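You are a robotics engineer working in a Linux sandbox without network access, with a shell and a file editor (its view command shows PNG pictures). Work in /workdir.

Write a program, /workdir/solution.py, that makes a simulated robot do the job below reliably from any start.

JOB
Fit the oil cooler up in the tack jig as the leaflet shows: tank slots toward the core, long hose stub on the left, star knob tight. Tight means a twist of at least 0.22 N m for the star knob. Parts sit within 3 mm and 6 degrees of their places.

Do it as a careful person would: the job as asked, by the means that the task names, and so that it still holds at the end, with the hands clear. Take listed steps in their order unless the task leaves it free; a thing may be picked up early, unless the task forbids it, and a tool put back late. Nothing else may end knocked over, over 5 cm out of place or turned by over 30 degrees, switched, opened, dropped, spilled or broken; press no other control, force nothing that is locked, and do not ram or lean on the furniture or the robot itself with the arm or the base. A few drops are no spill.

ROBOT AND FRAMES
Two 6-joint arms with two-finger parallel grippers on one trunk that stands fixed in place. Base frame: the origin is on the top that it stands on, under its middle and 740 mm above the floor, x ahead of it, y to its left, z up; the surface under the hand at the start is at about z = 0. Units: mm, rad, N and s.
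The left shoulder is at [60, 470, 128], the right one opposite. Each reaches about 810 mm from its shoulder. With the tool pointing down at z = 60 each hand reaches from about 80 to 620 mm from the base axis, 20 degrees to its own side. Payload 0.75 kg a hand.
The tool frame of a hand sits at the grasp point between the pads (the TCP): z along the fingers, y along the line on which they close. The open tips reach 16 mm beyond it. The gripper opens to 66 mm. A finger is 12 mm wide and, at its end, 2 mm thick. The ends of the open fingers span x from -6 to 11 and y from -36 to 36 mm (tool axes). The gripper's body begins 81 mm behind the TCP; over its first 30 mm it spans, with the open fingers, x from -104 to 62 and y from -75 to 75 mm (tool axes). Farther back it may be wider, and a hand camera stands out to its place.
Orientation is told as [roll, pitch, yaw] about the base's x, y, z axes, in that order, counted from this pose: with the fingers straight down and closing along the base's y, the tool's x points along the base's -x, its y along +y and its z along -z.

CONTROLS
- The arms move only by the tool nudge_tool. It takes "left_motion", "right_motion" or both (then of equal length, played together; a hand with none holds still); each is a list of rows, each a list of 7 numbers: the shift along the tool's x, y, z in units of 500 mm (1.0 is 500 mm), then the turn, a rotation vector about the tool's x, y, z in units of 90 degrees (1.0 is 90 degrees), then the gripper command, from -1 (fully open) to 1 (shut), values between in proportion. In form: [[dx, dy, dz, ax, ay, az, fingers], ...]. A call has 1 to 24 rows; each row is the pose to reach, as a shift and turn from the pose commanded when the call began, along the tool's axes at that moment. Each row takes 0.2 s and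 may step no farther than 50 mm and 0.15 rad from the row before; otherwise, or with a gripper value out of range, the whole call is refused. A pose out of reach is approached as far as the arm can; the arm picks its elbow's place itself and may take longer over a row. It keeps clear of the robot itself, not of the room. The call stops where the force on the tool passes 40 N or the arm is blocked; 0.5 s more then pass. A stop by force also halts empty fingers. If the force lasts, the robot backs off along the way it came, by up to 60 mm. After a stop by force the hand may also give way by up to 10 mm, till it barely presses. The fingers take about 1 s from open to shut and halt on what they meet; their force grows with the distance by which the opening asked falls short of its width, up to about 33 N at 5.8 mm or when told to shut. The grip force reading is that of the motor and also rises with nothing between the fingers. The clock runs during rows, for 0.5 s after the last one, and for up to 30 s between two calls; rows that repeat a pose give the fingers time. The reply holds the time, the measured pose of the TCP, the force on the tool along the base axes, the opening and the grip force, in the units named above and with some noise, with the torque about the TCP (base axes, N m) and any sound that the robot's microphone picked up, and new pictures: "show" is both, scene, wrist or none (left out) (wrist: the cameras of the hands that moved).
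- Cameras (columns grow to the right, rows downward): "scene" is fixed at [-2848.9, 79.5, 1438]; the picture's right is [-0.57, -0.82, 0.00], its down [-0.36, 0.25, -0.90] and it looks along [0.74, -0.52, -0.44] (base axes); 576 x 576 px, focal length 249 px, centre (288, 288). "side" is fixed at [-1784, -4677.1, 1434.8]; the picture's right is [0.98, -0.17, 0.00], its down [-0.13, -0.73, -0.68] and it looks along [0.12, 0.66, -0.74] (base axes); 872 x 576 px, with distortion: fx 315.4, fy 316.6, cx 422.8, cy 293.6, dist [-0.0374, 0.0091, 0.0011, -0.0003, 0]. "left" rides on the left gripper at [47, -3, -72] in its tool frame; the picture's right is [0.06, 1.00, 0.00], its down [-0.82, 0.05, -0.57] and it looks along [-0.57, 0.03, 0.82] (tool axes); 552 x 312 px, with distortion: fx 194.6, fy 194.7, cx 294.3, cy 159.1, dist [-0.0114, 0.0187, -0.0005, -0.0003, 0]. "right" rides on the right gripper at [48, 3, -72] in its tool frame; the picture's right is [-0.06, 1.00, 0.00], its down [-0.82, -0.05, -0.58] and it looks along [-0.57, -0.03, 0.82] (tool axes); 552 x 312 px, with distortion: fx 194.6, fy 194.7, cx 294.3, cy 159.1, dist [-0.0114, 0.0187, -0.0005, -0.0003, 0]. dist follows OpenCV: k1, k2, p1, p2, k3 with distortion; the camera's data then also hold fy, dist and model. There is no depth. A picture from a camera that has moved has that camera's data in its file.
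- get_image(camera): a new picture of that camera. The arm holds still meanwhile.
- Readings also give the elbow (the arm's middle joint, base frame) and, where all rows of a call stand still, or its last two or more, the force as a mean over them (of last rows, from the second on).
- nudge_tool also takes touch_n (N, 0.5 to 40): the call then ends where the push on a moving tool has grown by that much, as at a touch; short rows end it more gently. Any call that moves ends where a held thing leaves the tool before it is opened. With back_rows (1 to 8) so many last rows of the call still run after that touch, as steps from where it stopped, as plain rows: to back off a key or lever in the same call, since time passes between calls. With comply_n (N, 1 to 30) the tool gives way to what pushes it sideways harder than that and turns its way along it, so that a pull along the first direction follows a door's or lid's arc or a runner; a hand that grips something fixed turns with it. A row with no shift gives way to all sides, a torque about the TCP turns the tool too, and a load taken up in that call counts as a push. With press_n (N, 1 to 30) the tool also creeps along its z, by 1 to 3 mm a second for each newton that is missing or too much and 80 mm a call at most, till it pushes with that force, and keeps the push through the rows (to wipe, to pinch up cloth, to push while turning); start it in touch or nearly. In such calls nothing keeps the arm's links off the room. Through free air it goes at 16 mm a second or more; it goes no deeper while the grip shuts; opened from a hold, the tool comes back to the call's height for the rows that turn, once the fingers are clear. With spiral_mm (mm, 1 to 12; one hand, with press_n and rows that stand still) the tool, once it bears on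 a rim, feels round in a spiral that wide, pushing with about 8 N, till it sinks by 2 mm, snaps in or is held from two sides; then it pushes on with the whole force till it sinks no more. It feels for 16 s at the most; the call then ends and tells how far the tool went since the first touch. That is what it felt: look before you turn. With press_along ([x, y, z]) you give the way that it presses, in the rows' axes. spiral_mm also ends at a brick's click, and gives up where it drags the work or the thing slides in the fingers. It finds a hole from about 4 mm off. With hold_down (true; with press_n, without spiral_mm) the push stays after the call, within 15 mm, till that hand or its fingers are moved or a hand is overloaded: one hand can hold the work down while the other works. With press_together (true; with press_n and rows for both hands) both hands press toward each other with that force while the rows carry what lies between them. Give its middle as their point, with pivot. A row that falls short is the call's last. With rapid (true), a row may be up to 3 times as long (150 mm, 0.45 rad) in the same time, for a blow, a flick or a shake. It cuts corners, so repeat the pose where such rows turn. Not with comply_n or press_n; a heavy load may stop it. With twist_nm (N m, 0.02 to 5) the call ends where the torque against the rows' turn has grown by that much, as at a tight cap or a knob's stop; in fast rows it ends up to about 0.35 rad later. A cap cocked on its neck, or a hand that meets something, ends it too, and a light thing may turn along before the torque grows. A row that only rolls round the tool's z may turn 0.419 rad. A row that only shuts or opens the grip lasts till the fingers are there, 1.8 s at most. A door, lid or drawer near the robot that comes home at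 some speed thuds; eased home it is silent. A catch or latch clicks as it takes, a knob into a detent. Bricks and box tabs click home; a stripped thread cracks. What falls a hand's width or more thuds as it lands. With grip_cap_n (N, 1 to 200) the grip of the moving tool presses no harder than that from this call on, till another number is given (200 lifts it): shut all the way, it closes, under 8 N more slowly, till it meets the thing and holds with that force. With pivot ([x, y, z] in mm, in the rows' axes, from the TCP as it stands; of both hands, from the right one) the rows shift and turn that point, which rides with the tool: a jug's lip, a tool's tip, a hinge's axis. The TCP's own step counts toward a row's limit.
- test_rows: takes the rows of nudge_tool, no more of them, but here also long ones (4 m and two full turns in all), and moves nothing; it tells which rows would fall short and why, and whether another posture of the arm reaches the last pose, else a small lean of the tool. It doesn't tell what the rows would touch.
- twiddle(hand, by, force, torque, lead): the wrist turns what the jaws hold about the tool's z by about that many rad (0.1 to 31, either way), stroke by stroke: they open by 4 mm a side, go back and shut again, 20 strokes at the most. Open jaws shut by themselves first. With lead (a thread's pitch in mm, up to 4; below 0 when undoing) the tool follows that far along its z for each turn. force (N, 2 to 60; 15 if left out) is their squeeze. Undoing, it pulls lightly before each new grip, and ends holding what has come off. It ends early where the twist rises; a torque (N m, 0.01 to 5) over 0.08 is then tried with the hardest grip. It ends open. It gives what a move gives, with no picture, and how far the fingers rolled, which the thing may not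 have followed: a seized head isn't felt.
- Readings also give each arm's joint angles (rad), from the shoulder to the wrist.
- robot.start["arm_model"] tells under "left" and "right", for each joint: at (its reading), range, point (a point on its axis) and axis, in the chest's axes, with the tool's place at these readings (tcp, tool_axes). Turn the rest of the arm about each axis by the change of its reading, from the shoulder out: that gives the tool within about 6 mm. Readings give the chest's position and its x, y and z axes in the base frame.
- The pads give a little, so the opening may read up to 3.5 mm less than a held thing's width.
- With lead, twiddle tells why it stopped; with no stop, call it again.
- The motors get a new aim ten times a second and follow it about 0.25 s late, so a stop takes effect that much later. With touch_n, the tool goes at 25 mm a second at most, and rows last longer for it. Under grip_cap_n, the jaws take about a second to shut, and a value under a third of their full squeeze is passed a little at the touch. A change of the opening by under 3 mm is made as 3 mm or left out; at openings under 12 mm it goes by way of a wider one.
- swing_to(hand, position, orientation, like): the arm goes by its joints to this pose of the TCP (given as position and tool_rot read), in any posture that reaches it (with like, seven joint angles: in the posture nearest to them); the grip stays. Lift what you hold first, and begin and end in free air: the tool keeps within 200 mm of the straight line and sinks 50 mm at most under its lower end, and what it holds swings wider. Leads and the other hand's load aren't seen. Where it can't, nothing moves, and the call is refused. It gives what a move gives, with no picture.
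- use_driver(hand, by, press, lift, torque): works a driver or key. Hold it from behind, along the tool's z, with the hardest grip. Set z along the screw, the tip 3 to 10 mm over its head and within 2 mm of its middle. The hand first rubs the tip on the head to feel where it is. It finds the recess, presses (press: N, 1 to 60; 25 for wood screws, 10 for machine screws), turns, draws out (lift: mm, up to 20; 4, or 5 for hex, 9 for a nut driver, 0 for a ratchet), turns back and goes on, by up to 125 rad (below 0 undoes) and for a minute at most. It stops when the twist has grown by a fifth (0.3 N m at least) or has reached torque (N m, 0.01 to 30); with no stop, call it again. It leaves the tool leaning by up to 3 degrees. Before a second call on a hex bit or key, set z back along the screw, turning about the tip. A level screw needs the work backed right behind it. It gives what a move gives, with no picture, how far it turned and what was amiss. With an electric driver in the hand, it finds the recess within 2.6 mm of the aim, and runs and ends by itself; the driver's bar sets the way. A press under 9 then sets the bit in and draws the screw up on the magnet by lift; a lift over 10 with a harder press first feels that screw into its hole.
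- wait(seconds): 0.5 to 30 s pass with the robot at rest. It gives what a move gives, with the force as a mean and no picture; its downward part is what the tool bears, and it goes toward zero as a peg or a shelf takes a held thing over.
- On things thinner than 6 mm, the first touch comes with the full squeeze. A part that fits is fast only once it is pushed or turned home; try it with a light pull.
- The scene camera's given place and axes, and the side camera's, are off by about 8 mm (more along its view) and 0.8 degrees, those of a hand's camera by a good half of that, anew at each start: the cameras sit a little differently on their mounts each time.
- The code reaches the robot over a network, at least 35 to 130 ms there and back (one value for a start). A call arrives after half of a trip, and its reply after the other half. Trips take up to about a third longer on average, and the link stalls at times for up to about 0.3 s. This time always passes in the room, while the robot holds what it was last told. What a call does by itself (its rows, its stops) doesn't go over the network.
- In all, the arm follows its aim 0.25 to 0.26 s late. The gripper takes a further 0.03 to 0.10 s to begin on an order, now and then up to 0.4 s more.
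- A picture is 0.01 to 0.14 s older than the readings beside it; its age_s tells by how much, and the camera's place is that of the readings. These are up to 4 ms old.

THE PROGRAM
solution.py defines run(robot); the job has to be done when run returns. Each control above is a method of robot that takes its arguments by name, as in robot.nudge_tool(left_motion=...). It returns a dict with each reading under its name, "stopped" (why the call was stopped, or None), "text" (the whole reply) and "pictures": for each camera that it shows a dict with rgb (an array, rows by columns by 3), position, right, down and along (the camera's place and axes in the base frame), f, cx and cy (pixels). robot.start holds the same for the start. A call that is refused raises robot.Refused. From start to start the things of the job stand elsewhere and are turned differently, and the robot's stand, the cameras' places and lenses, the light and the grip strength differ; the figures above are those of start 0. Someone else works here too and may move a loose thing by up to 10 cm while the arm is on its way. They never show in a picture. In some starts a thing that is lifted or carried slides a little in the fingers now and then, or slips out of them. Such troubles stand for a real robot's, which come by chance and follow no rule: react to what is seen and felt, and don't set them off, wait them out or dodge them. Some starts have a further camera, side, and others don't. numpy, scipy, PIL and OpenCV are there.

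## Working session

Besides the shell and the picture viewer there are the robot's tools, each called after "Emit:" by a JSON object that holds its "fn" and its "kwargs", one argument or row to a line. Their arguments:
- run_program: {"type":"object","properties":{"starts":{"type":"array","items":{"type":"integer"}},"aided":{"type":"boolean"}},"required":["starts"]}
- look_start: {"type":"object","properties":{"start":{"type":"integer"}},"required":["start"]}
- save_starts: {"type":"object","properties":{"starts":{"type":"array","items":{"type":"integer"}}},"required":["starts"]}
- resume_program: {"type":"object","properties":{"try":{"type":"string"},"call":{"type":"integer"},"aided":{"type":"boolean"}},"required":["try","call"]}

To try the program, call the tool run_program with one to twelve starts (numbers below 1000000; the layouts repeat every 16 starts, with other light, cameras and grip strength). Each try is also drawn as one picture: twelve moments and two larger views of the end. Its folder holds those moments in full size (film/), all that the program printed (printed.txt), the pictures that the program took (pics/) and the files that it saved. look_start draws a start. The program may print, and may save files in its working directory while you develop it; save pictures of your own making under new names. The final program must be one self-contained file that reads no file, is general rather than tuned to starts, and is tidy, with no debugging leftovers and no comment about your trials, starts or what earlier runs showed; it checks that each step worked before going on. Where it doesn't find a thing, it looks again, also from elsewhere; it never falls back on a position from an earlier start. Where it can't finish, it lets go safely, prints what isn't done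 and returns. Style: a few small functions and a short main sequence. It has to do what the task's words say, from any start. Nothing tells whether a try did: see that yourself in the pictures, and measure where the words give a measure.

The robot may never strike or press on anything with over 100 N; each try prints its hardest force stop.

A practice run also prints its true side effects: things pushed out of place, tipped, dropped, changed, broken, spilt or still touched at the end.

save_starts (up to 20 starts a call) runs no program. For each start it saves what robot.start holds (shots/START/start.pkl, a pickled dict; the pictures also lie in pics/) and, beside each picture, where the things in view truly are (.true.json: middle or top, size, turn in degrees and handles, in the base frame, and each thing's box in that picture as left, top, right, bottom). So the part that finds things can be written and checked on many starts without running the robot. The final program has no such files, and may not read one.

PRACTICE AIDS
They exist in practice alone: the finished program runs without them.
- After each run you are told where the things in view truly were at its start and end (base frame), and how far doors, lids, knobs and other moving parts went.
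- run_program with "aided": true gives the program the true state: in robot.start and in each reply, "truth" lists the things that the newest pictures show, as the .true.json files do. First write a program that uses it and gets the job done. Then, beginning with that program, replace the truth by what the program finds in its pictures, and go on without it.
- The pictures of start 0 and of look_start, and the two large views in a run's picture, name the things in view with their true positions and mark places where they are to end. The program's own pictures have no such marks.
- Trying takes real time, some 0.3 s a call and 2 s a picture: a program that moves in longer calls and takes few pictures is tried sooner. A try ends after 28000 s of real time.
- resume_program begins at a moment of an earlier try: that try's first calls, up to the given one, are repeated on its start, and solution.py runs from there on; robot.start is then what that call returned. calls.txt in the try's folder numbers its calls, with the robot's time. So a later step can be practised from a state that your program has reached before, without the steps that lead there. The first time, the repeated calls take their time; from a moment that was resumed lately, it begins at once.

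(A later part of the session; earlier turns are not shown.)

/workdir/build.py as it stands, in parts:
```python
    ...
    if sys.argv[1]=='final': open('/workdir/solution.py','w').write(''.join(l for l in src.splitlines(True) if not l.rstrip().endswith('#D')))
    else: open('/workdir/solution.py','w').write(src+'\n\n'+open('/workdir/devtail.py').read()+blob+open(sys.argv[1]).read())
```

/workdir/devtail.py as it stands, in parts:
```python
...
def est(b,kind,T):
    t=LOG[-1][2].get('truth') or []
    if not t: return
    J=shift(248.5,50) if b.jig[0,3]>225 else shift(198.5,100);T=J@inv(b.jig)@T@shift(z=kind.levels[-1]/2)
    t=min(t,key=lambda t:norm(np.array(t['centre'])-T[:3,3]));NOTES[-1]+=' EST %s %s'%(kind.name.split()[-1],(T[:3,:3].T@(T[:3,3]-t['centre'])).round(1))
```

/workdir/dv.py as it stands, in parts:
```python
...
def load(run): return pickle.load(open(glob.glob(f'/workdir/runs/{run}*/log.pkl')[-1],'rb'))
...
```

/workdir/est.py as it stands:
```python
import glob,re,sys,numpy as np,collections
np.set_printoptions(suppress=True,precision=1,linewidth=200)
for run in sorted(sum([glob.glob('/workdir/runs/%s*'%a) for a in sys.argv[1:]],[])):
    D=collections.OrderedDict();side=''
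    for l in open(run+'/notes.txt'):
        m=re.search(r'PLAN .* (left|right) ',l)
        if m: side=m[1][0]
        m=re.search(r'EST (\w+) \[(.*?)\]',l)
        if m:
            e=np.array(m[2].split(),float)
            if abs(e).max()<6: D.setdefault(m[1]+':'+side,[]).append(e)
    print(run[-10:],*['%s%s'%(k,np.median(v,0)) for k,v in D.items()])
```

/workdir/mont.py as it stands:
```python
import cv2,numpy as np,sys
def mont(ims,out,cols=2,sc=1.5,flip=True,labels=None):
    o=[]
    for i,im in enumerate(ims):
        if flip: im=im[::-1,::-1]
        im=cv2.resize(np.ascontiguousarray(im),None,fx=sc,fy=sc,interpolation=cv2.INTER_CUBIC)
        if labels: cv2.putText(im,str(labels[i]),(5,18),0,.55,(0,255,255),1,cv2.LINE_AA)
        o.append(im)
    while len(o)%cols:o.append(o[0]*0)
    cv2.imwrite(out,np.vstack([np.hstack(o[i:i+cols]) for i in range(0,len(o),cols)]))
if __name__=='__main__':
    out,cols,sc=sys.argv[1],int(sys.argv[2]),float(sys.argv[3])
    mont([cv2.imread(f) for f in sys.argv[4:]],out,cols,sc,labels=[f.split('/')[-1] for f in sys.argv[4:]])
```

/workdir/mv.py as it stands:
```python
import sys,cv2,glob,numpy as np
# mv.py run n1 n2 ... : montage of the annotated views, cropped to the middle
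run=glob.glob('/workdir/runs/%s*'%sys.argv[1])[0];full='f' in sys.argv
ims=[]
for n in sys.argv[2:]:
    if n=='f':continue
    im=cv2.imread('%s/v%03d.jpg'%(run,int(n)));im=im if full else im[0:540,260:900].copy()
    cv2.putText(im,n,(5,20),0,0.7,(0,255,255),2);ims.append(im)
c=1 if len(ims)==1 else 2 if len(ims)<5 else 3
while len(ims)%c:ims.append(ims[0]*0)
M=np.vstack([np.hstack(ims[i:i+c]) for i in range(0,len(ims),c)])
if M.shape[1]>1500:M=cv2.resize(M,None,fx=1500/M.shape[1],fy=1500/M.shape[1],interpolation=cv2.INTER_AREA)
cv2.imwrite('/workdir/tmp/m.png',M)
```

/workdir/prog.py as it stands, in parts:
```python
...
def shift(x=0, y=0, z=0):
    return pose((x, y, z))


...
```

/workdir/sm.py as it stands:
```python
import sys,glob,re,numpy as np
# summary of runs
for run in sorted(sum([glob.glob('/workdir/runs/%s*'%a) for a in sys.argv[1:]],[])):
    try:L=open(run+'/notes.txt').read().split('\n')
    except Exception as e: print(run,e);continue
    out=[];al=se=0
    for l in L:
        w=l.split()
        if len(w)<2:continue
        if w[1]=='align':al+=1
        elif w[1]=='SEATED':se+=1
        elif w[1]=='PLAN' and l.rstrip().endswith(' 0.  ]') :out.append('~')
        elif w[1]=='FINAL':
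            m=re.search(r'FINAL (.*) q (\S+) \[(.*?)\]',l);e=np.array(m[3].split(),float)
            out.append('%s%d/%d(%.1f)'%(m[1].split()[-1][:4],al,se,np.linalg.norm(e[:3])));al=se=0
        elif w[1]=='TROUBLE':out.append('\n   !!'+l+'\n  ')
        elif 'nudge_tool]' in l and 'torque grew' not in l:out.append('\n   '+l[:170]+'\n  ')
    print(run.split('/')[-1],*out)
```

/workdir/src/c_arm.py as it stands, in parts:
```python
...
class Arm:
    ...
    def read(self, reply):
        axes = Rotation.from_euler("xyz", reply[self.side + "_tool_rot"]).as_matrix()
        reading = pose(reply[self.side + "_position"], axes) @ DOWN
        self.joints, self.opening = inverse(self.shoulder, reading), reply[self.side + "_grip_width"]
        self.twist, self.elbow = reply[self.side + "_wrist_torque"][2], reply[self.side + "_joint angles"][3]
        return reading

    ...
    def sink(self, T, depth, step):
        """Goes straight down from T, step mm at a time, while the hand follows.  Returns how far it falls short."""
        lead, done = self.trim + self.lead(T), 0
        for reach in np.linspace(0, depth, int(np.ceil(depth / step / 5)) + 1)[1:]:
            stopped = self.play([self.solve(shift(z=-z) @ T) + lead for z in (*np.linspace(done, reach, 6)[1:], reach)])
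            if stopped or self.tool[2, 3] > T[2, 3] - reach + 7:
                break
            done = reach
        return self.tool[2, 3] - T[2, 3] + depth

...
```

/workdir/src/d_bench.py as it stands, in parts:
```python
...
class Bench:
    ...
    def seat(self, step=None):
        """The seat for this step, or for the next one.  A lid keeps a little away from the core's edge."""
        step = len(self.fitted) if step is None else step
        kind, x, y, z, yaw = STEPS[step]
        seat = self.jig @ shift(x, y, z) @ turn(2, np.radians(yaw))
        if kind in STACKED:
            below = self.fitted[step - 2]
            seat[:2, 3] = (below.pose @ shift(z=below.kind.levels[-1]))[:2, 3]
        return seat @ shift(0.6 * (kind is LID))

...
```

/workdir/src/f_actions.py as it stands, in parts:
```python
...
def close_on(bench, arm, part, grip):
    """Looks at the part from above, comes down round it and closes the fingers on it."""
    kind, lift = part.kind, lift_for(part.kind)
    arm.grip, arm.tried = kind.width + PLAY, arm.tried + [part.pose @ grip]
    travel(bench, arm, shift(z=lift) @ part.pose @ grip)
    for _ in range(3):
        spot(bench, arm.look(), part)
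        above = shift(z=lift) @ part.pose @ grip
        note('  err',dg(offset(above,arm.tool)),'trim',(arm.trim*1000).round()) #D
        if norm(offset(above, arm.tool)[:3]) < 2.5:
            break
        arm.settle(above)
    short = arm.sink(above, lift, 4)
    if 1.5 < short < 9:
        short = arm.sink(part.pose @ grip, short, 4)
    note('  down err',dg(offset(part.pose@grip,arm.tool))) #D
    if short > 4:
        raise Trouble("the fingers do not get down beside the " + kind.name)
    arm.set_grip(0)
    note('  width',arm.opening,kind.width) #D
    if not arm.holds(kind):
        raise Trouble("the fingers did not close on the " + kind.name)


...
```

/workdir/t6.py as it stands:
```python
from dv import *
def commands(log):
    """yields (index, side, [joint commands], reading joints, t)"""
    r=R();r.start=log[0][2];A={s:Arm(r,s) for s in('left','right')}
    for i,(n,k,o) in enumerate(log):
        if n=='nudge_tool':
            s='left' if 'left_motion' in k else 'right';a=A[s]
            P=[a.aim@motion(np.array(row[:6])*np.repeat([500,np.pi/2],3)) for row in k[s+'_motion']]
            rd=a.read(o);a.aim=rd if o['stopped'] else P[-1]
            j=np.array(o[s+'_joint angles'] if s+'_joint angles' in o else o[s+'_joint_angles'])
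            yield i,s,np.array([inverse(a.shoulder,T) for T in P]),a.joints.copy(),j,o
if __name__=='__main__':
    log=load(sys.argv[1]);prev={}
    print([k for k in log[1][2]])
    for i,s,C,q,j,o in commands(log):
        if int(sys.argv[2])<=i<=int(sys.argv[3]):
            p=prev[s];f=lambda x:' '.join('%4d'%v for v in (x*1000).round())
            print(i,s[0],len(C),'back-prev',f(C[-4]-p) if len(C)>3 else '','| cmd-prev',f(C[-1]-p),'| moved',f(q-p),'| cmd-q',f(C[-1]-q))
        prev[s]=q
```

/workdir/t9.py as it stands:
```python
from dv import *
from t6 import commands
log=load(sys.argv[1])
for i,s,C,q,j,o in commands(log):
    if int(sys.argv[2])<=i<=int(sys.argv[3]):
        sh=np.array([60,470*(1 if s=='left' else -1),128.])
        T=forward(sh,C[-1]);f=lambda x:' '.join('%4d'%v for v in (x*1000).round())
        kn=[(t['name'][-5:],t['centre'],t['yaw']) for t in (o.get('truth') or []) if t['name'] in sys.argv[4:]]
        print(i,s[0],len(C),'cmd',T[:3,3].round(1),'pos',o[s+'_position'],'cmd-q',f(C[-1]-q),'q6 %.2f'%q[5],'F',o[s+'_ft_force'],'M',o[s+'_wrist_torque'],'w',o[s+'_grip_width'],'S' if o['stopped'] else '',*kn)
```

```bash
cd /workdir; python3 sm.py 022 | grep -v 'no hand can take\|^ *$' | cut -c1-260; python3 est.py 022; grep -n -B14 -A3 "TROUBLE the fingers do not" runs/022_start16/notes.txt | grep -v 'held q' | cut -c1-220;  grep -n -B8 -A12 "TROUBLE the strap has" runs/022_start19/notes.txt | cut -c1-220
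```

```text
022_start11 plat1/1(1.0) plat1/1(0.5) 
   #100    [100 nudge_tool] stopped in row 2 (left hand): it sank and bears again, or is held from two sides; the commanded pose is now the measured one ['the left tool went
   core1/1(1.6) tank1/1(0.9) tank1/1(1.0) lid1/1(1.1) lid4/1(1.1) stub2/1(0.8) boss1/1(1.0) ~ stra1/1(1.0) ~ 
   #325    [325 nudge_tool] stopped in row 2 (left hand): it sank and bears again, or is held from two sides; the commanded pose is now the measured one ['the left tool went
   knob1/1(1.2) tigh0/0(0.4)
022_start14 plat1/1(0.7) plat2/1(0.4) 
   #121    [121 nudge_tool] stopped in row 2 (left hand): it sank and bears again, or is held from two sides; the commanded pose is now the measured one ['the left tool went
   core2/1(1.9) tank1/1(1.1) tank3/1(0.7) lid1/1(0.8) lid5/1(1.6) stub1/1(1.3) boss1/1(1.2) ~ stra1/1(0.7) knob1/1(1.0) tigh0/0(0.5)
022_start16 plat2/1(0.5) plat2/1(0.3) core4/1(0.8) ~ tank2/1(0.7) ~ tank2/1(0.5) 
   !!#199 TROUBLE the fingers do not get down beside the lid
   lid1/1(1.0) lid1/1(0.6) stub1/1(1.1) boss3/1(1.1) stra1/1(1.0) 
   #385    [385 nudge_tool] stopped in row 2 (left hand): it sank and bears again, or is held from two sides; the commanded pose is now the measured one ['the left tool went
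   knob2/1(1.2) tigh0/0(0.7)
022_start19 
   !!#40 TROUBLE the foot plate is not where it was seen
   plat2/1(0.8) plat1/1(0.8) 
   #142    [142 nudge_tool] stopped in row 2 (left hand): it sank and bears again, or is held from two sides; the commanded pose is now the measured one ['the left tool went
   core2/1(0.5) tank1/1(0.3) tank3/1(1.0) lid1/1(1.1) lid2/1(1.7) stub1/1(0.7) boss5/1(0.7) 
   #316    [316 nudge_tool] stopped in row 8 (left hand): the held thing left the tool; the commanded pose is now the measured one ['stopped in row 8 (left hand): the held t
   !!#316 TROUBLE the strap has left the hand
022_start25 
   #48    [48 nudge_tool] stopped in row 6 (left hand): the held thing left the tool; the commanded pose is now the measured one ['stopped in row 6 (left hand): the held thi
   !!#48 TROUBLE the foot plate has left the hand
   plat2/1(0.9) plat4/1(0.5) core1/1(0.8) tank1/1(1.2) tank2/1(0.4) lid4/1(1.1) 
   #257    [257 nudge_tool] stopped in row 4 (right hand): the held thing left the tool; the commanded pose is now the measured one ['stopped in row 4 (right hand): the held
   !!#257 TROUBLE the lid has left the hand
   lid4/1(1.2) stub1/1(1.4) boss4/1(0.8) stra1/1(0.7) knob2/1(1.2) tigh0/0(1.4)
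022_start28 plat4/1(0.4) plat1/1(0.3) core4/1(0.1) tank1/1(0.7) tank2/1(0.6) lid1/1(1.2) lid1/1(1.4) stub1/1(0.9) 
   !!#225 TROUBLE the short boss is not where it was seen
   boss1/1(0.7) stra5/1(1.2) ~ knob1/1(1.2) tigh0/0(1.4)
22_start11 plate:l[ 0.9 -0.3  0.7] plate:r[0.6 0.  0.1] core:l[-0.8 -0.3  0.1] tank:l[-0.2 -0.5  0.3] tank:r[-0.3  0.2  0.4] lid:l[-0.8  0.3  0. ] stub:l[-0.1 -0.1  0.1] boss:r[-0.4  0.1  0. ] strap:l[ 0.  -0.2  0.4] knob:l[-1.  -0.1 -0.3]
22_start14 plate:l[ 0.2 -0.1  0.3] plate:r[0.2 0.6 0.3] core:l[-1.3 -0.8 -0.7] tank:l[-0.3 -0.7  0.2] tank:r[0.  0.  0.2] lid:l[-0.5 -0.3  0. ] lid:r[-0.5 -0.2 -0.3] stub:l[0.3 0.4 0.2] boss:r[-0.2  0.3  0.1] strap:l[ 0.4 -0.2  0.4] knob:l[-0.6 -0.3 -0.7]
22_start16 plate:l[-0.1 -0.5  0.6] plate:r[0.1 0.2 0.4] core:l[-0.5  0.   0.5] tank:l[-0.1 -0.2  0.1] tank:r[-0.3  0.2  0.4] lid:l[ 0.   0.4 -0.1] lid:r[-1.1  0.5 -0.4] stub:l[ 0.   0.2 -0.3] boss:r[0.2 0.4 1. ] strap:r[ 0.1  0.2 -0.6] knob:l[ 0.   0.  -0.1]
22_start19 plate:l[ 0.4 -0.4  0.7] plate:r[-0.1  0.3 -0.1] core:l[-0.7 -0.8 -0.7] tank:l[-0.2 -0.2  0.1] tank:r[-0.1  0.   0. ] lid:l[-0.2  0.2 -0.8] stub:l[ 0.6 -0.5  0. ] boss:r[-0.1  0.4 -0.1]
22_start25 plate:l[-0.2 -0.6  0.7] plate:r[0.  0.6 0.2] core:l[-0.6 -0.4  0.4] tank:l[-0.4 -0.7  0.1] tank:r[-0.3  0.2  0.1] lid:l[-0.5 -0.1 -0.4] lid:r[-0.2  0.6 -0.5] stub:l[ 0.3 -0.4  0.2] boss:r[0.1 0.4 0.3] strap:l[ 0.  -0.3 -0.3] knob:l[-0.2 -0.7 -0.3]
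22_start28 plate:l[ 0.5 -0.5  0.3] plate:r[-0.2  0.4  0.3] core:l[-0.6 -0.6  0.1] tank:l[-0.4 -0.1  0.2] tank:r[-0.3  0.2  0.1] lid:l[-0.6 -0.3 -0.7] lid:r[-0.8 -0.3 -0.9] stub:l[ 0.3  0.1 -0.1] boss:r[-1.1  0.2  0.4] strap:r[ 0.2  0.1 -0.7] knob:l[-0.1  0.5 -1.3]
129-#183 align tank [ 0.1  0.4  0.3 -0.1 -0.  -0.2] trim [ 1. -3.  1.  1.  1. -0.]
131-#186 SEATED tank [-0.3 -0.3  0.3 -0.1 -0.3 -0.3] 0.43 ('slotted tank', [248.0, -49.0, 54.0], -90.0)
132-#190 FINAL tank q 0.79 [ 0.2 -0.4 -0.2  0.1 -0.1 -0.4] 0.50 ('slotted tank', [248.0, -49.0, 54.0], -90.0)
133-#190 PLAN lid left 36.40 tilt 0 [244.89 149.77  86.  ]
134-#193   route (12, np.int64(110), False)
135-#194 spot lid left q 0.61 111 moved [ 1.4 -0.5  1.6 -0.1 -0.1  0.2] at [478.75 100.92   1.6 ] ('tank lid', [481.0, 98.0, 6.0], 107.0)
136-#194   err [-1.7 -1.   4.4  0.4  0.1  0.4] trim [  1. -11.   1.  -6.  -0.  -3.]
137-#196 spot lid left q 0.56 111 moved [ 0.3 -0.1  0.7 -0.  -0.3 -0. ] at [478.74 101.19   2.33] ('tank lid', [481.0, 98.0, 6.0], 107.0)
138-#196   err [ 0.1 -0.5  7.   0.3  0.1 -0.2] trim [  1. -19.  -1.  -5.   4.  -2.]
139-#198 spot lid left q 0.68 111 moved [ 0.2 -0.1  0.  -0.1 -0.2  0.1] at [478.76 101.38   2.37] ('tank lid', [481.0, 98.0, 6.0], 107.0)
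140-#198   err [ 0.5 -0.8  1.6  0.3 -0.2  0. ] trim [  1. -18.  -9.  -3.   8.  -2.]
141-#199   down err [ -0.4   1.8 -19.9  -0.5  -0.4   0. ]
142:#199 TROUBLE the fingers do not get down beside the lid
143-#236 follow [np.float64(0.42263716035451887), np.float64(0.4225998895932564)] [-0.  -0.2  0.   0.  -0.   0. ]
144-#236 found lid 0.74 [412. -70.]
145-#236 found lid 0.74 [478. 100.]
211-#308   route (12, np.int64(110), False)
212-#309 spot strap left q 0.75 171 moved [-0.   1.8 -0.3 -0.1  0.3  0.1] at [423.41  52.    -0.34] ('hold-down strap', [422.0, 54.0, 5.0], 0.0)
213-#309   err [-0.7  1.6  2.2  0.1  0.   0.3] trim [  1. -17.  -8.  -1.   8.  -3.]
214-#311 spot strap left q 0.78 175 moved [ 0.  -0.2 -0.1 -0.   0.1 -0. ] at [423.62  52.04  -0.48] ('hold-down strap', [422.0, 54.0, 5.0], 0.0)
215-#311   err [ 0.7 -1.6  0.5  0.2  0.5 -0.1] trim [  2. -16. -11.  -3.   6.   1.]
216-#313   down err [ 0.1  0.8  1.  -0.1  0.2 -0.2]
217-#315   width 25.90 26
218-#316    [316 nudge_tool] stopped in row 8 (left hand): the held thing left the tool; the commanded pose is now the measured one ['stopped in row 8 (left hand): the held thing left the tool; the commanded pose is now 
219:#316 TROUBLE the strap has left the hand
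220-#355 follow [np.float64(0.47235086653519903), np.float64(0.21305909427752168)] [ 0.2  0.  -0.  -0.   0.  -0.1]
221-#355 found strap 0.50 [354.  58.]
222-#355 found star knob 0.44 [ 204. -170.]
223-#355 TROUBLE no hand can take the strap
224-#391 follow [np.float64(0.46677499005067286), np.float64(0.20263385234106793)] [-0.2  0.  -0.  -0.   0.   0. ]
225-#391 found strap 0.55 [354.  58.]
226-#391 found star knob 0.46 [ 204. -170.]
227-#391 TROUBLE no hand can take the strap
228-#427 follow [np.float64(0.47684697311889207), np.float64(0.2153222264595223)] [ 0.  0. -0. -0.  0.  0.]
229-#427 found strap 0.52 [354.  58.]
230-#427 found star knob 0.46 [ 204. -170.]
231-#427 TROUBLE no hand can take the strap
```

```bash
cd /workdir && cat > slips.py <<'E'
from dv import *
for run in sorted(sum([glob.glob('/workdir/runs/%s*'%a) for a in sys.argv[1:]],[])):
    log=load(run.split('/')[-1])
    for i,(n,k,o) in enumerate(log):
        if o.get('stopped') and 'left the tool' in o['stopped']:
            side='left' if 'left_motion' in k else 'right';p=np.array(o[side+'_position']);p0=np.array(log[i-1][2][side+'_position'])
            t0=min(log[i-1][2]['truth'],key=lambda t:norm(np.array(t['centre'][:2])-p0[:2])+100*(t['name']=='tack jig'))
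            after=[t for l in log[i:i+40] for t in (l[2].get('truth') or []) if t['name']==t0['name']]
            t1=min(after,key=lambda t:norm(np.array(t['centre'][:2])-p[:2])) if after else None
            print(run[-12:],i,o['stopped'][:18],'of',len(k[side+'_motion']),'dt %.1f'%(o['t']-log[i-1][2]['t']),'from',p0,'to',p,t0['name'],t0['centre'],t0['yaw'],'->',t1 and (t1['centre'],t1['yaw'],t1['tilt']),[l for l in o['text'].split('\n') if 'sound' in l or 'thud' in l])
E
python3 slips.py 015 019 022; python3 t9.py 022_start16 192 200 'tank lid' | cut -c1-200; python3 mv.py 022_start19 2>/dev/null; python3 - <<'E'
from dv import *
log=load('022_start19')
for i in range(317,356):
    if log[i][0]=='get_image': print(i,[t.get('box') for t in log[i][2]['truth'] if t['name']=='hold-down strap'],end='; ')
E
```

```text
s/015_start4 135 stopped in row 6 ( of 24 dt 2.9 from [ 402.3 -276.1   71.8] to [ 400.1 -277.1  196. ] slotted tank [399.0, -277.0, 38.0] -163.0 -> ([397.0, -274.0, 38.0], -163.0, 0) []
s/015_start5 572 stopped in row 6 ( of 22 dt 2.4 from [295.5  56.5 152. ] to [281.5  48.1 158.9] star knob [295.0, 44.0, 129.0] 142.0 -> ([295.0, 44.0, 129.0], 158.0, 0) []
s/015_start5 602 stopped in row 10  of 22 dt 4.1 from [296.   54.4 152. ] to [306.3  60.3 159.8] star knob [295.0, 44.0, 129.0] 104.0 -> ([297.0, 40.0, 128.0], -11.0, 0) []
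s/015_start5 632 stopped in row 10  of 23 dt 3.4 from [298.8  55.7 151.7] to [308.3  61.4 159. ] star knob [297.0, 40.0, 128.0] 27.0 -> ([297.0, 40.0, 128.0], -76.0, 0) []
s/015_start5 752 stopped in row 15  of 22 dt 5.1 from [298.2  56.5 150.1] to [306.2  59.9 160.3] star knob [297.0, 39.0, 128.0] -90.0 -> ([298.0, 38.0, 128.0], -174.0, 0) []
s/015_start5 812 stopped in row 10  of 23 dt 3.4 from [299.5  57.3 149.2] to [308.1  60.4 158.3] star knob [298.0, 38.0, 128.0] 143.0 -> ([298.0, 38.0, 127.0], 46.0, 0) []
s/015_start5 867 stopped in row 2 ( of 2 dt 1.3 from [317.   63.2 148.3] to [314.3  63.7 147.6] star knob [298.0, 38.0, 127.0] 117.0 -> ([298.0, 38.0, 128.0], 151.0, 0) []
s/015_start7 136 stopped in row 5 ( of 24 dt 2.8 from [ 481.1 -186.3   74. ] to [ 479.3 -188.4  190. ] slotted tank [482.0, -191.0, 38.0] -81.0 -> ([483.0, -197.0, 38.0], -77.0, 0) []
/022_start19 316 stopped in row 8 ( of 24 dt 2.6 from [423.1  51.3  21.3] to [413.   62.2 164.4] hold-down strap [423.0, 53.0, 5.0] 0.0 -> ([350.0, 61.0, 11.0], 0.0, 30) []
/022_start25 48 stopped in row 6 ( of 24 dt 2.0 from [350.1 203.7  26.4] to [347.3 204.4 124.6] foot plate [367.0, 209.0, 8.0] 16.0 -> ([365.0, 189.0, 8.0], 53.0, 0) []
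/022_start25 257 stopped in row 4 ( of 24 dt 2.2 from [ 164.9 -309.5   24.3] to [ 163.9 -311.5  119.8] tank lid [161.0, -308.0, 6.0] 10.0 -> ([158.0, -299.0, 6.0], 11.0, 0) []
192 l 24 cmd [481.7  86.7  39.8] pos [481.1, 84.7, 42.3] cmd-q    3   -2   13    0   -9   -1 q6 0.56 F [-3.6, 4.2, 1.3] M [-0.15, -0.01, -0.02] w 54.4  ('k lid', [481.0, 98.0, 6.0], 107.0) ('k lid', [
193 l 1 cmd [481.7  86.7  39.8] pos [481.1, 84.7, 42.2] cmd-q    3   -3   13    0   -9   -1 q6 0.56 F [-4.2, 3.5, 0.3] M [-0.12, 0.0, -0.01] w 54.4  ('k lid', [481.0, 98.0, 6.0], 107.0) ('k lid', [413
195 l 8 cmd [482.   88.5  44. ] pos [481.1, 86.6, 40.3] cmd-q    3  -12   10    0   -4    1 q6 0.56 F [-0.7, 0.0, 0.9] M [-0.03, -0.06, 0.02] w 54.4  ('k lid', [481.0, 98.0, 6.0], 107.0) ('k lid', [41
197 l 8 cmd [482.4  88.5  50.1] pos [480.6, 87.1, 45.9] cmd-q    3   -7   -1    3    2    2 q6 0.56 F [5.1, -5.2, 0.8] M [0.11, 0.11, -0.01] w 54.4  ('k lid', [481.0, 98.0, 6.0], 107.0) ('k lid', [413
199 l 6 cmd [483.3  88.   39.9] pos [483.5, 87.0, 43.4] cmd-q    2    3    7   -2   -5    0 q6 0.55 F [1.5, -0.1, 2.5] M [0.11, 0.06, -0.01] w 54.4  ('k lid', [481.0, 98.0, 6.0], 107.0) ('k lid', [413
200 l 18 cmd [244.1 437.8 285.7] pos [244.8, 436.3, 284.3] cmd-q    0   -2   -3    7    6   -2 q6 0.01 F [5.0, -1.8, 1.8] M [-0.01, -0.08, 0.01] w 54.4  ('k lid', [481.0, 98.0, 6.0], 107.0) ('k lid', 
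321 [None]; 323 [None]; 325 [None]; 327 [None]; 329 [None]; 331 [None]; 333 [None]; 335 [None]; 337 [None]; 339 [None]; 341 [None]; 343 [None]; 345 [None]; 347 [None]; 349 [None]; 351 [None]; 353 [None]; 355 [None]; 
```

```bash
cd /workdir && cat > sub.py <<'E'
def sub(p,*pairs):
    s=open(p).read()
    for a,b in zip(pairs[::2],pairs[1::2]):
        assert s.count(a)==1,(p,a,s.count(a))
        s=s.replace(a,b)
    open(p,'w').write(s)
E
python3 - <<'E'
from sub import sub
sub('src/c_arm.py','T[2, 3] - reach + 7:','T[2, 3] - reach + 11:')
sub('src/f_actions.py','if 1.5 < short < 9:','if 1.5 < short < 11:')
sub('src/d_bench.py','''        """The seat for this step, or for the next one.  A lid keeps a little away from the core's edge."""''',
'''        """The seat for this step, or for the next one.

        A stacked part mostly follows the one below it, and a lid keeps a little away from the core's edge.
        """''',
"seat[:2, 3] = (below.pose @ shift(z=below.kind.levels[-1]))[:2, 3]","seat[:2, 3] += 0.6 * (below.pose @ shift(z=below.kind.levels[-1]) - seat)[:2, 3]")
sub('devtail.py','shift(248.5,50)','shift(248,50)','shift(198.5,100)','shift(198,100)')
E
grep -h "below" runs/022_*/notes.txt | cut -c1-100 | head -30; python3 build.py x_all.py
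```

```text
#160   below tank 0.70 65 [ 0.1 -0.   0.1 -0.1  0.  -0.3]
#182   below tank 0.74 64 [-0.1  0.   0.6 -0.1 -0.2 -0.1]
#208   below lid 0.73 71 [-0.2  0.1  0.3 -0.2 -0.  -0.1]
#231   below lid 0.81 72 [ 0.6 -0.2 -0.8  0.2  0.1  0.1]
#201   below tank 0.72 59 [-0.   0.  -0.  -0.   0.1 -0.1]
#222   below tank 0.75 60 [-0.2  0.   0.  -0.  -0.2 -0. ]
#251   below lid 0.76 71 [-0.1 -0.1  0.1 -0.1 -0.1 -0.2]
#270   below lid 0.76 65 [-0.1 -0.   0.8  0.2 -0.1 -0.1]
#251   below tank 0.69 51 [ 0.   0.1  0.4 -0.  -0.4 -0.2]
#272   below tank 0.78 66 [ 0.  -0.  -0.1  0.  -0.2  0. ]
#293   below lid 0.67 62 [-0.5  0.   0.8 -0.1 -0.1  0.1]
#316   below lid 0.78 66 [ 0.1  0.2 -0.3  0.2  0.1  0.2]
#207   below tank 0.69 60 [ 0.   0.  -0.1  0.   0.  -0. ]
#229   below tank 0.79 34 [-0.1 -0.1 -0.  -0.  -0.2  0.1]
#250   below lid 0.70 65 [-0.2 -0.4 -0.1 -0.1 -0.   0.1]
#271   below lid 0.84 55 [-0.2 -0.  -0.5  0.1 -0.   0. ]
#231   below tank 0.63 62 [-0.   0.1  0.1  0.2 -0.   0.1]
#308   below tank 0.66 61 [-0.  -0.  -0.  -0.1 -0.1 -0. ]
#336   below lid 0.71 73 [-0.3 -0.1 -0.4  0.  -0.  -0. ]
#355   below lid 0.80 69 [-0.2 -0.1 -0.4  0.1  0.1 -0.1]
#172   below tank 0.68 52 [-0.2  0.1  0.1 -0.  -0.  -0.2]
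#191   below tank 0.74 63 [-0.   0.1 -0.4  0.   0.1  0.1]
#212   below lid 0.73 68 [-0.1  0.1  0.1 -0.  -0.   0. ]
#272   below lid 0.77 65 [ 0.1  0.1 -0.   0.1  0.   0.1]
```

Emit:
{"fn": "run_program", "kwargs": {
  "starts": [33,34,36,37,38,39,40,42,47,45],
  "aided": true
}}

```text
start 33: the program ran to its end; ended at 1005 s after 519 calls; force stops 0; side effects: none; picture: runs/023_start33/film.png
truly, at the start (base frame, mm): small core middle [475.0, 343.0, 43.0], turned -154.0 degrees; hold-down strap middle [397.0, -81.0, 5.0], turned -172.0 degrees; slotted tank middle [359.0, 449.0, 38.0], turned -149.0 degrees; tank lid middle [340.0, 292.0, 6.0], turned 108.0 degrees; foot plate middle [470.0, -144.0, 8.0], turned 105.0 degrees; slotted tank middle [349.0, -204.0, 38.0], turned -29.0 degrees; tank lid middle [389.0, 97.0, 6.0], turned 36.0 degrees; long hose stub middle [243.0, 299.0, 22.0], turned 146.0 degrees; short threaded boss middle [482.0, -246.0, 12.0], turned -165.0 degrees; star knob middle [317.0, -288.0, 14.0], turned -134.0 degrees; tack jig middle [271.0, 50.0, 61.0], turned -90.0 degrees; leaflet middle [700.0, 76.0, 133.0], turned -99.0 degrees
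truly, at the end (base frame, mm): small core middle [248.0, 50.0, 55.0], turned -90.0 degrees; hold-down strap middle [281.0, 51.0, 103.0], turned -90.0 degrees; slotted tank middle [249.0, 149.0, 54.0], turned 90.0 degrees; tank lid middle [249.0, 150.0, 92.0], turned 90.0 degrees; foot plate middle [248.0, -61.0, 20.0], turned -90.0 degrees; slotted tank middle [248.0, -49.0, 54.0], turned -90.0 degrees; tank lid middle [248.0, -49.0, 92.0], turned 90.0 degrees; long hose stub middle [249.0, 150.0, 112.0], turned 86.0 degrees; short threaded boss middle [248.0, -49.0, 102.0], turned -89.0 degrees; star knob middle [290.0, 50.0, 122.0], turned -118.0 degrees; wide fin middle [247.0, -495.0, 5.0], turned -90.0 degrees; wide fin middle [332.0, -495.0, 5.0], turned -90.0 degrees; narrow fin middle [407.0, -495.0, 5.0], turned -90.0 degrees; long bar middle [460.0, -495.0, 5.0], turned -90.0 degrees; long bar middle [505.0, -495.0, 5.0], turned -90.0 degrees; short bar middle [355.0, -685.0, 5.0], turned 0.0 degrees
Trouble: the core has left the hand.
Trouble: the core has left the hand.
Trouble: the core has left the hand.
The oil cooler is fitted up and the star knob is tight.
t 1005.0 calls 520 cpu 232

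start 34: the program ran to its end; ended at 876 s after 430 calls; force stops 0; side effects: none; picture: runs/023_start34/film.png
truly, at the start (base frame, mm): small core middle [504.0, 287.0, 43.0], turned 127.0 degrees; hold-down strap middle [405.0, -242.0, 5.0], turned -85.0 degrees; foot plate middle [387.0, 134.0, 8.0], turned -7.0 degrees; slotted tank middle [394.0, 276.0, 38.0], turned 161.0 degrees; tank lid middle [260.0, 339.0, 6.0], turned -72.0 degrees; foot plate middle [402.0, 21.0, 8.0], turned 72.0 degrees; slotted tank middle [240.0, -194.0, 38.0], turned 46.0 degrees; tank lid middle [503.0, 83.0, 6.0], turned -17.0 degrees; long hose stub middle [379.0, 428.0, 22.0], turned 69.0 degrees; short threaded boss middle [74.0, -106.0, 12.0], turned -50.0 degrees; star knob middle [381.0, -333.0, 14.0], turned -165.0 degrees; tack jig middle [271.0, 50.0, 61.0], turned -90.0 degrees; leaflet middle [687.0, 155.0, 133.0], turned -89.0 degrees
truly, at the end (base frame, mm): small core middle [247.0, 52.0, 55.0], turned 90.0 degrees; hold-down strap middle [280.0, 52.0, 103.0], turned -91.0 degrees; foot plate middle [248.0, 163.0, 20.0], turned 90.0 degrees; slotted tank middle [248.0, 150.0, 54.0], turned 90.0 degrees; tank lid middle [249.0, 151.0, 92.0], turned -90.0 degrees; foot plate middle [248.0, -60.0, 20.0], turned -90.0 degrees; slotted tank middle [248.0, -47.0, 54.0], turned -90.0 degrees; tank lid middle [247.0, -47.0, 92.0], turned -90.0 degrees; long hose stub middle [249.0, 150.0, 112.0], turned -19.0 degrees; short threaded boss middle [247.0, -47.0, 102.0], turned 100.0 degrees; star knob middle [290.0, 51.0, 122.0], turned -98.0 degrees; wide fin middle [247.0, -495.0, 5.0], turned -90.0 degrees; wide fin middle [332.0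, -495.0, 5.0], turned -90.0 degrees; narrow fin middle [407.0, -495.0, 5.0], turned -90.0 degrees; long bar middle [460.0, -495.0, 5.0], turned -90.0 degrees; short bar middle [355.0, -685.0, 5.0], turned 0.0 degrees
Trouble: the fingers do not get down beside the foot plate.
The oil cooler is fitted up and the star knob is tight.
t 876.0 calls 431 cpu 191

start 36: the program ran to its end; ended at 682 s after 355 calls; force stops 0; side effects: none; picture: runs/023_start36/film.png
truly, at the start (base frame, mm): small core middle [407.0, 500.0, 43.0], turned 116.0 degrees; foot plate middle [352.0, 264.0, 8.0], turned 25.0 degrees; slotted tank middle [214.0, 391.0, 38.0], turned -110.0 degrees; tank lid middle [493.0, 164.0, 6.0], turned -8.0 degrees; slotted tank middle [399.0, -279.0, 38.0], turned -163.0 degrees; tank lid middle [371.0, -176.0, 6.0], turned 29.0 degrees; star knob middle [259.0, -337.0, 14.0], turned 7.0 degrees; tack jig middle [271.0, 50.0, 61.0], turned -90.0 degrees; leaflet middle [698.0, 11.0, 133.0], turned -87.0 degrees
truly, at the end (base frame, mm): small core middle [248.0, 51.0, 55.0], turned 90.0 degrees; hold-down strap middle [281.0, 51.0, 103.0], turned -90.0 degrees; slotted tank middle [249.0, 150.0, 54.0], turned 90.0 degrees; tank lid middle [249.0, 149.0, 92.0], turned -90.0 degrees; foot plate middle [248.0, -62.0, 20.0], turned -90.0 degrees; slotted tank middle [248.0, -49.0, 54.0], turned -90.0 degrees; tank lid middle [248.0, -49.0, 92.0], turned 90.0 degrees; long hose stub middle [249.0, 149.0, 112.0], turned 90.0 degrees; short threaded boss middle [248.0, -49.0, 102.0], turned 55.0 degrees; star knob middle [290.0, 50.0, 122.0], turned 37.0 degrees; wide fin middle [247.0, -495.0, 5.0], turned -90.0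 degrees; wide fin middle [332.0, -495.0, 5.0], turned -90.0 degrees; narrow fin middle [407.0, -495.0, 5.0], turned -90.0 degrees; long bar middle [460.0, -495.0, 5.0], turned -90.0 degrees; long bar middle [505.0, -495.0, 5.0], turned -90.0 degrees; short bar middle [355.0, -685.0, 5.0], turned 0.0 degrees
The oil cooler is fitted up and the star knob is tight.
t 681.5 calls 356 cpu 148

start 37: the program ran to its end; ended at 1051 s after 557 calls; force stops 0; side effects: none; picture: runs/023_start37/film.png
truly, at the start (base frame, mm): small core middle [526.0, 297.0, 43.0], turned -60.0 degrees; hold-down strap middle [505.0, 30.0, 5.0], turned -80.0 degrees; foot plate middle [402.0, 116.0, 8.0], turned 31.0 degrees; slotted tank middle [405.0, 264.0, 38.0], turned -96.0 degrees; foot plate middle [289.0, -238.0, 8.0], turned 26.0 degrees; slotted tank middle [464.0, -271.0, 38.0], turned 71.0 degrees; tank lid middle [571.0, -58.0, 6.0], turned 72.0 degrees; short threaded boss middle [196.0, -211.0, 12.0], turned 89.0 degrees; star knob middle [365.0, -333.0, 14.0], turned -93.0 degrees; tack jig middle [271.0, 50.0, 61.0], turned -90.0 degrees
truly, at the end (base frame, mm): small core middle [249.0, 50.0, 55.0], turned -90.0 degrees; hold-down strap middle [281.0, 50.0, 103.0], turned -90.0 degrees; slotted tank middle [248.0, 148.0, 54.0], turned 90.0 degrees; foot plate middle [248.0, -62.0, 20.0], turned -90.0 degrees; slotted tank middle [248.0, -48.0, 54.0], turned -90.0 degrees; tank lid middle [248.0, -48.0, 92.0], turned -90.0 degrees; short threaded boss middle [249.0, -48.0, 102.0], turned 120.0 degrees; star knob middle [290.0, 50.0, 122.0], turned -96.0 degrees; wide fin middle [247.0, -495.0, 5.0], turned -90.0 degrees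; wide fin middle [332.0, -495.0, 5.0], turned -90.0 degrees; narrow fin middle [407.0, -495.0, 5.0], turned -90.0 degrees; long bar middle [460.0, -495.0, 5.0], turned -90.0 degrees; short bar middle [355.0, -685.0, 5.0], turned 0.0 degrees; long bar middle [505.0, -495.0, 5.0], turned -90.0 degrees; brazing fixture middle [260.0, -730.0, 47.0], turned -90.0 degrees; graphite block middle [423.0, -730.0, 5.0], turned -90.0 degrees
Trouble: it found no way there; nothing moved.
Trouble: the strap has left the hand.
The oil cooler is fitted up and the star knob is tight.
t 1050.5 calls 557 cpu 204

start 38: the program ran to its end; ended at 814 s after 432 calls; force stops 0; side effects: none; picture: runs/023_start38/film.png
truly, at the start (base frame, mm): small core middle [556.0, 378.0, 43.0], turned -71.0 degrees; hold-down strap middle [384.0, -68.0, 5.0], turned 0.0 degrees; foot plate middle [391.0, 146.0, 8.0], turned -131.0 degrees; slotted tank middle [410.0, 261.0, 38.0], turned 31.0 degrees; tank lid middle [242.0, 280.0, 6.0], turned -106.0 degrees; foot plate middle [161.0, -234.0, 8.0], turned 178.0 degrees; slotted tank middle [401.0, -255.0, 38.0], turned -162.0 degrees; tank lid middle [510.0, 55.0, 6.0], turned 126.0 degrees; long hose stub middle [238.0, 391.0, 22.0], turned 113.0 degrees; short threaded boss middle [156.0, 70.0, 12.0], turned -69.0 degrees; star knob middle [254.0, -294.0, 14.0], turned 24.0 degrees; tack jig middle [271.0, 50.0, 61.0], turned -90.0 degrees; leaflet middle [676.0, -48.0, 133.0], turned -93.0 degrees
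truly, at the end (base frame, mm): small core middle [248.0, 51.0, 55.0], turned -90.0 degrees; hold-down strap middle [280.0, 50.0, 103.0], turned -90.0 degrees; foot plate middle [248.0, 162.0, 20.0], turned 90.0 degrees; slotted tank middle [249.0, 149.0, 54.0], turned 90.0 degrees; tank lid middle [249.0, 150.0, 92.0], turned -90.0 degrees; foot plate middle [248.0, -61.0, 20.0], turned -90.0 degrees; slotted tank middle [248.0, -48.0, 54.0], turned -90.0 degrees; tank lid middle [248.0, -48.0, 92.0], turned 90.0 degrees; long hose stub middle [249.0, 150.0, 112.0], turned 53.0 degrees; short threaded boss middle [248.0, -48.0, 102.0], turned 20.0 degrees; star knob middle [290.0, 50.0, 122.0], turned 63.0 degrees; wide fin middle [247.0, -495.0, 5.0], turned -90.0 degrees; wide fin middle [332.0, -495.0, 5.0], turned -90.0 degrees; narrow fin middle [407.0, -495.0, 5.0], turned -90.0 degrees; long bar middle [460.0, -495.0, 5.0], turned -90.0 degrees; long bar middle [505.0, -495.0, 5.0], turned -90.0 degrees
Trouble: the fingers did not close on the lid.
The oil cooler is fitted up and the star knob is tight.
t 814.4 calls 433 cpu 181

start 39: the program ran to its end; ended at 965 s after 503 calls; force stops 0; side effects: none; picture: runs/023_start39/film.png
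truly, at the start (base frame, mm): small core middle [495.0, 425.0, 43.0], turned -131.0 degrees; hold-down strap middle [423.0, 105.0, 5.0], turned 134.0 degrees; slotted tank middle [304.0, 321.0, 38.0], turned 39.0 degrees; tank lid middle [507.0, 65.0, 6.0], turned -62.0 degrees; foot plate middle [428.0, -38.0, 8.0], turned 101.0 degrees; slotted tank middle [482.0, -191.0, 38.0], turned -81.0 degrees; short threaded boss middle [397.0, -250.0, 12.0], turned 84.0 degrees; star knob middle [373.0, -315.0, 14.0], turned 12.0 degrees; tack jig middle [271.0, 50.0, 61.0], turned -90.0 degrees; leaflet middle [706.0, 104.0, 133.0], turned -87.0 degrees
truly, at the end (base frame, mm): small core middle [248.0, 51.0, 55.0], turned 90.0 degrees; hold-down strap middle [281.0, 51.0, 103.0], turned 89.0 degrees; tank lid middle [250.0, 149.0, 92.0], turned -90.0 degrees; foot plate middle [248.0, -61.0, 20.0], turned -89.0 degrees; slotted tank middle [247.0, -48.0, 54.0], turned -90.0 degrees; tank lid middle [247.0, -48.0, 92.0], turned -90.0 degrees; long hose stub middle [250.0, 148.0, 112.0], turned 150.0 degrees; short threaded boss middle [247.0, -48.0, 102.0], turned 144.0 degrees; star knob middle [290.0, 50.0, 122.0], turned 124.0 degrees; wide fin middle [247.0, -495.0, 5.0], turned -90.0 degrees; wide fin middle [332.0, -495.0, 5.0], turned -90.0 degrees; narrow fin middle [407.0, -495.0, 5.0], turned -90.0 degrees; long bar middle [460.0, -495.0, 5.0], turned -90.0 degrees; long bar middle [505.0, -495.0, 5.0], turned -90.0 degrees; short bar middle [355.0, -685.0, 5.0], turned 0.0 degrees; brazing fixture middle [260.0, -730.0, 47.0], turned -90.0 degrees
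Trouble: the foot plate has left the hand.
Trouble: the lid has left the hand.
Trouble: the strap has left the hand.
The oil cooler is fitted up and the star knob is tight.
t 965.3 calls 504 cpu 219

start 40: the program ran to its end; ended at 807 s after 406 calls; force stops 0; side effects: none; picture: runs/023_start40/film.png
truly, at the start (base frame, mm): small core middle [508.0, 405.0, 43.0], turned 88.0 degrees; hold-down strap middle [239.0, -150.0, 5.0], turned 103.0 degrees; foot plate middle [89.0, 198.0, 8.0], turned -113.0 degrees; slotted tank middle [366.0, 259.0, 38.0], turned 137.0 degrees; tank lid middle [402.0, 379.0, 6.0], turned -147.0 degrees; foot plate middle [390.0, -219.0, 8.0], turned 12.0 degrees; slotted tank middle [276.0, -278.0, 38.0], turned 47.0 degrees; tank lid middle [462.0, -12.0, 6.0], turned -82.0 degrees; long hose stub middle [257.0, 279.0, 22.0], turned 123.0 degrees; short threaded boss middle [158.0, -336.0, 12.0], turned -44.0 degrees; star knob middle [367.0, -324.0, 14.0], turned -170.0 degrees; tack jig middle [271.0, 50.0, 61.0], turned -90.0 degrees; leaflet middle [671.0, -42.0, 133.0], turned -109.0 degrees
truly, at the end (base frame, mm): small core middle [248.0, 51.0, 55.0], turned 90.0 degrees; hold-down strap middle [281.0, 51.0, 103.0], turned -90.0 degrees; foot plate middle [249.0, 162.0, 20.0], turned 91.0 degrees; slotted tank middle [249.0, 149.0, 54.0], turned 90.0 degrees; tank lid middle [249.0, 149.0, 92.0], turned 90.0 degrees; foot plate middle [248.0, -61.0, 20.0], turned -90.0 degrees; slotted tank middle [248.0, -48.0, 54.0], turned -90.0 degrees; tank lid middle [248.0, -48.0, 92.0], turned 90.0 degrees; long hose stub middle [249.0, 148.0, 112.0], turned 92.0 degrees; short threaded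 boss middle [248.0, -47.0, 102.0], turned -14.0 degrees; star knob middle [290.0, 50.0, 122.0], turned -132.0 degrees; wide fin middle [247.0, -495.0, 5.0], turned -90.0 degrees; wide fin middle [332.0, -495.0, 5.0], turned -90.0 degrees; narrow fin middle [407.0, -495.0, 5.0], turned -90.0 degrees; long bar middle [460.0, -495.0, 5.0], turned -90.0 degrees; short bar middle [355.0, -685.0, 5.0], turned 0.0 degrees
The oil cooler is fitted up and the star knob is tight.
t 807.2 calls 407 cpu 157

start 42: the program ran to its end; ended at 903 s after 457 calls; force stops 0; side effects: none; picture: runs/023_start42/film.png
truly, at the start (base frame, mm): small core middle [458.0, 251.0, 43.0], turned 17.0 degrees; hold-down strap middle [460.0, -49.0, 5.0], turned 126.0 degrees; foot plate middle [348.0, 97.0, 8.0], turned -163.0 degrees; slotted tank middle [215.0, 430.0, 38.0], turned -22.0 degrees; tank lid middle [337.0, 316.0, 6.0], turned -94.0 degrees; foot plate middle [381.0, -200.0, 8.0], turned 43.0 degrees; slotted tank middle [363.0, -71.0, 38.0], turned 92.0 degrees; tank lid middle [358.0, 24.0, 6.0], turned 47.0 degrees; short threaded boss middle [289.0, -256.0, 12.0], turned 42.0 degrees; star knob middle [256.0, -171.0, 14.0], turned -88.0 degrees; tack jig middle [221.0, 100.0, 61.0], turned -90.0 degrees; leaflet middle [687.0, 106.0, 133.0], turned -88.0 degrees
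truly, at the end (base frame, mm): small core middle [198.0, 99.0, 55.0], turned -90.0 degrees; hold-down strap middle [231.0, 101.0, 103.0], turned -90.0 degrees; slotted tank middle [198.0, 199.0, 54.0], turned 90.0 degrees; tank lid middle [199.0, 199.0, 92.0], turned -90.0 degrees; foot plate middle [198.0, -12.0, 20.0], turned -90.0 degrees; slotted tank middle [198.0, 1.0, 54.0], turned -90.0 degrees; tank lid middle [198.0, 1.0, 92.0], turned -90.0 degrees; long hose stub middle [199.0, 199.0, 112.0], turned 8.0 degrees; short threaded boss middle [198.0, 1.0, 102.0], turned 101.0 degrees; star knob middle [240.0, 100.0, 122.0], turned -72.0 degrees; wide fin middle [282.0, -445.0, 5.0], turned -90.0 degrees; wide fin middle [197.0, -445.0, 5.0], turned -90.0 degrees; narrow fin middle [357.0, -445.0, 5.0], turned -90.0 degrees; long bar middle [410.0, -445.0, 5.0], turned -90.0 degrees; short bar middle [305.0, -635.0, 5.0], turned 0.0 degrees; long bar middle [455.0, -445.0, 5.0], turned -90.0 degrees
Trouble: there is no free way for the left arm.
The oil cooler is fitted up and the star knob is tight.
t 903.4 calls 458 cpu 180

start 47: the program ran to its end; ended at 902 s after 441 calls; force stops 0; side effects: none; picture: runs/023_start47/film.png
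truly, at the start (base frame, mm): small core middle [494.0, 379.0, 43.0], turned 122.0 degrees; hold-down strap middle [78.0, -246.0, 5.0], turned 110.0 degrees; foot plate middle [480.0, 104.0, 8.0], turned 179.0 degrees; slotted tank middle [274.0, 467.0, 38.0], turned -23.0 degrees; tank lid middle [469.0, -15.0, 6.0], turned -99.0 degrees; foot plate middle [105.0, -113.0, 8.0], turned -125.0 degrees; slotted tank middle [424.0, -239.0, 38.0], turned -177.0 degrees; tank lid middle [469.0, -79.0, 6.0], turned -149.0 degrees; long hose stub middle [319.0, 358.0, 22.0], turned -126.0 degrees; short threaded boss middle [363.0, -260.0, 12.0], turned 128.0 degrees; star knob middle [265.0, -156.0, 14.0], turned -143.0 degrees; tack jig middle [271.0, 50.0, 61.0], turned -90.0 degrees; leaflet middle [688.0, -67.0, 133.0], turned -105.0 degrees; wide fin middle [332.0, -495.0, 5.0], turned -90.0 degrees; narrow fin middle [407.0, -495.0, 5.0], turned -90.0 degrees
truly, at the end (base frame, mm): small core middle [248.0, 50.0, 55.0], turned 90.0 degrees; hold-down strap middle [281.0, 51.0, 103.0], turned -90.0 degrees; foot plate middle [249.0, 162.0, 20.0], turned 91.0 degrees; slotted tank middle [249.0, 148.0, 54.0], turned 91.0 degrees; tank lid middle [248.0, -49.0, 92.0], turned 90.0 degrees; foot plate middle [248.0, -62.0, 20.0], turned -90.0 degrees; slotted tank middle [248.0, -49.0, 54.0], turned -90.0 degrees; tank lid middle [250.0, 149.0, 92.0], turned -89.0 degrees; long hose stub middle [250.0, 149.0, 112.0], turned 173.0 degrees; short threaded boss middle [247.0, -49.0, 102.0], turned -163.0 degrees; star knob middle [290.0, 50.0, 122.0], turned -136.0 degrees; wide fin middle [247.0, -495.0, 5.0], turned -90.0 degrees; wide fin middle [332.0, -495.0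, 5.0], turned -90.0 degrees; narrow fin middle [407.0, -495.0, 5.0], turned -90.0 degrees; long bar middle [460.0, -495.0, 5.0], turned -90.0 degrees; long bar middle [505.0, -495.0, 5.0], turned -90.0 degrees
Trouble: the short boss is not where it was seen.
The oil cooler is fitted up and the star knob is tight.
t 902.2 calls 442 cpu 184

start 45: the program ran to its end; ended at 766 s after 385 calls; force stops 0; side effects: none; picture: runs/023_start45/film.png
truly, at the start (base frame, mm): small core middle [383.0, 350.0, 43.0], turned 177.0 degrees; hold-down strap middle [429.0, -98.0, 5.0], turned -164.0 degrees; foot plate middle [220.0, 411.0, 8.0], turned -177.0 degrees; slotted tank middle [282.0, 261.0, 38.0], turned -51.0 degrees; tank lid middle [486.0, 189.0, 6.0], turned 128.0 degrees; foot plate middle [339.0, -257.0, 8.0], turned 2.0 degrees; slotted tank middle [456.0, -312.0, 38.0], turned -79.0 degrees; tank lid middle [390.0, 52.0, 6.0], turned -84.0 degrees; short threaded boss middle [310.0, -186.0, 12.0], turned 22.0 degrees; star knob middle [378.0, -354.0, 14.0], turned -76.0 degrees; tack jig middle [271.0, 50.0, 61.0], turned -90.0 degrees; leaflet middle [688.0, 94.0, 133.0], turned -79.0 degrees
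truly, at the end (base frame, mm): small core middle [248.0, 50.0, 55.0], turned 90.0 degrees; hold-down strap middle [281.0, 51.0, 103.0], turned -91.0 degrees; slotted tank middle [249.0, 148.0, 54.0], turned 90.0 degrees; tank lid middle [249.0, 148.0, 92.0], turned 90.0 degrees; foot plate middle [248.0, -62.0, 20.0], turned -90.0 degrees; slotted tank middle [247.0, -49.0, 54.0], turned -90.0 degrees; tank lid middle [248.0, -48.0, 92.0], turned 90.0 degrees; long hose stub middle [249.0, 148.0, 112.0], turned -137.0 degrees; short threaded boss middle [248.0, -48.0, 102.0], turned 52.0 degrees; star knob middle [290.0, 50.0, 122.0], turned -44.0 degrees; wide fin middle [247.0, -495.0, 5.0], turned -90.0 degrees; wide fin middle [332.0, -495.0, 5.0], turned -90.0 degrees; narrow fin middle [407.0, -495.0, 5.0], turned -90.0 degrees; long bar middle [460.0, -495.0, 5.0], turned -90.0 degrees; long bar middle [505.0, -495.0, 5.0], turned -90.0 degrees; brazing fixture middle [260.0, -730.0, 47.0], turned -90.0 degrees
The oil cooler is fitted up and the star knob is tight.
t 766.4 calls 386 cpu 157
```

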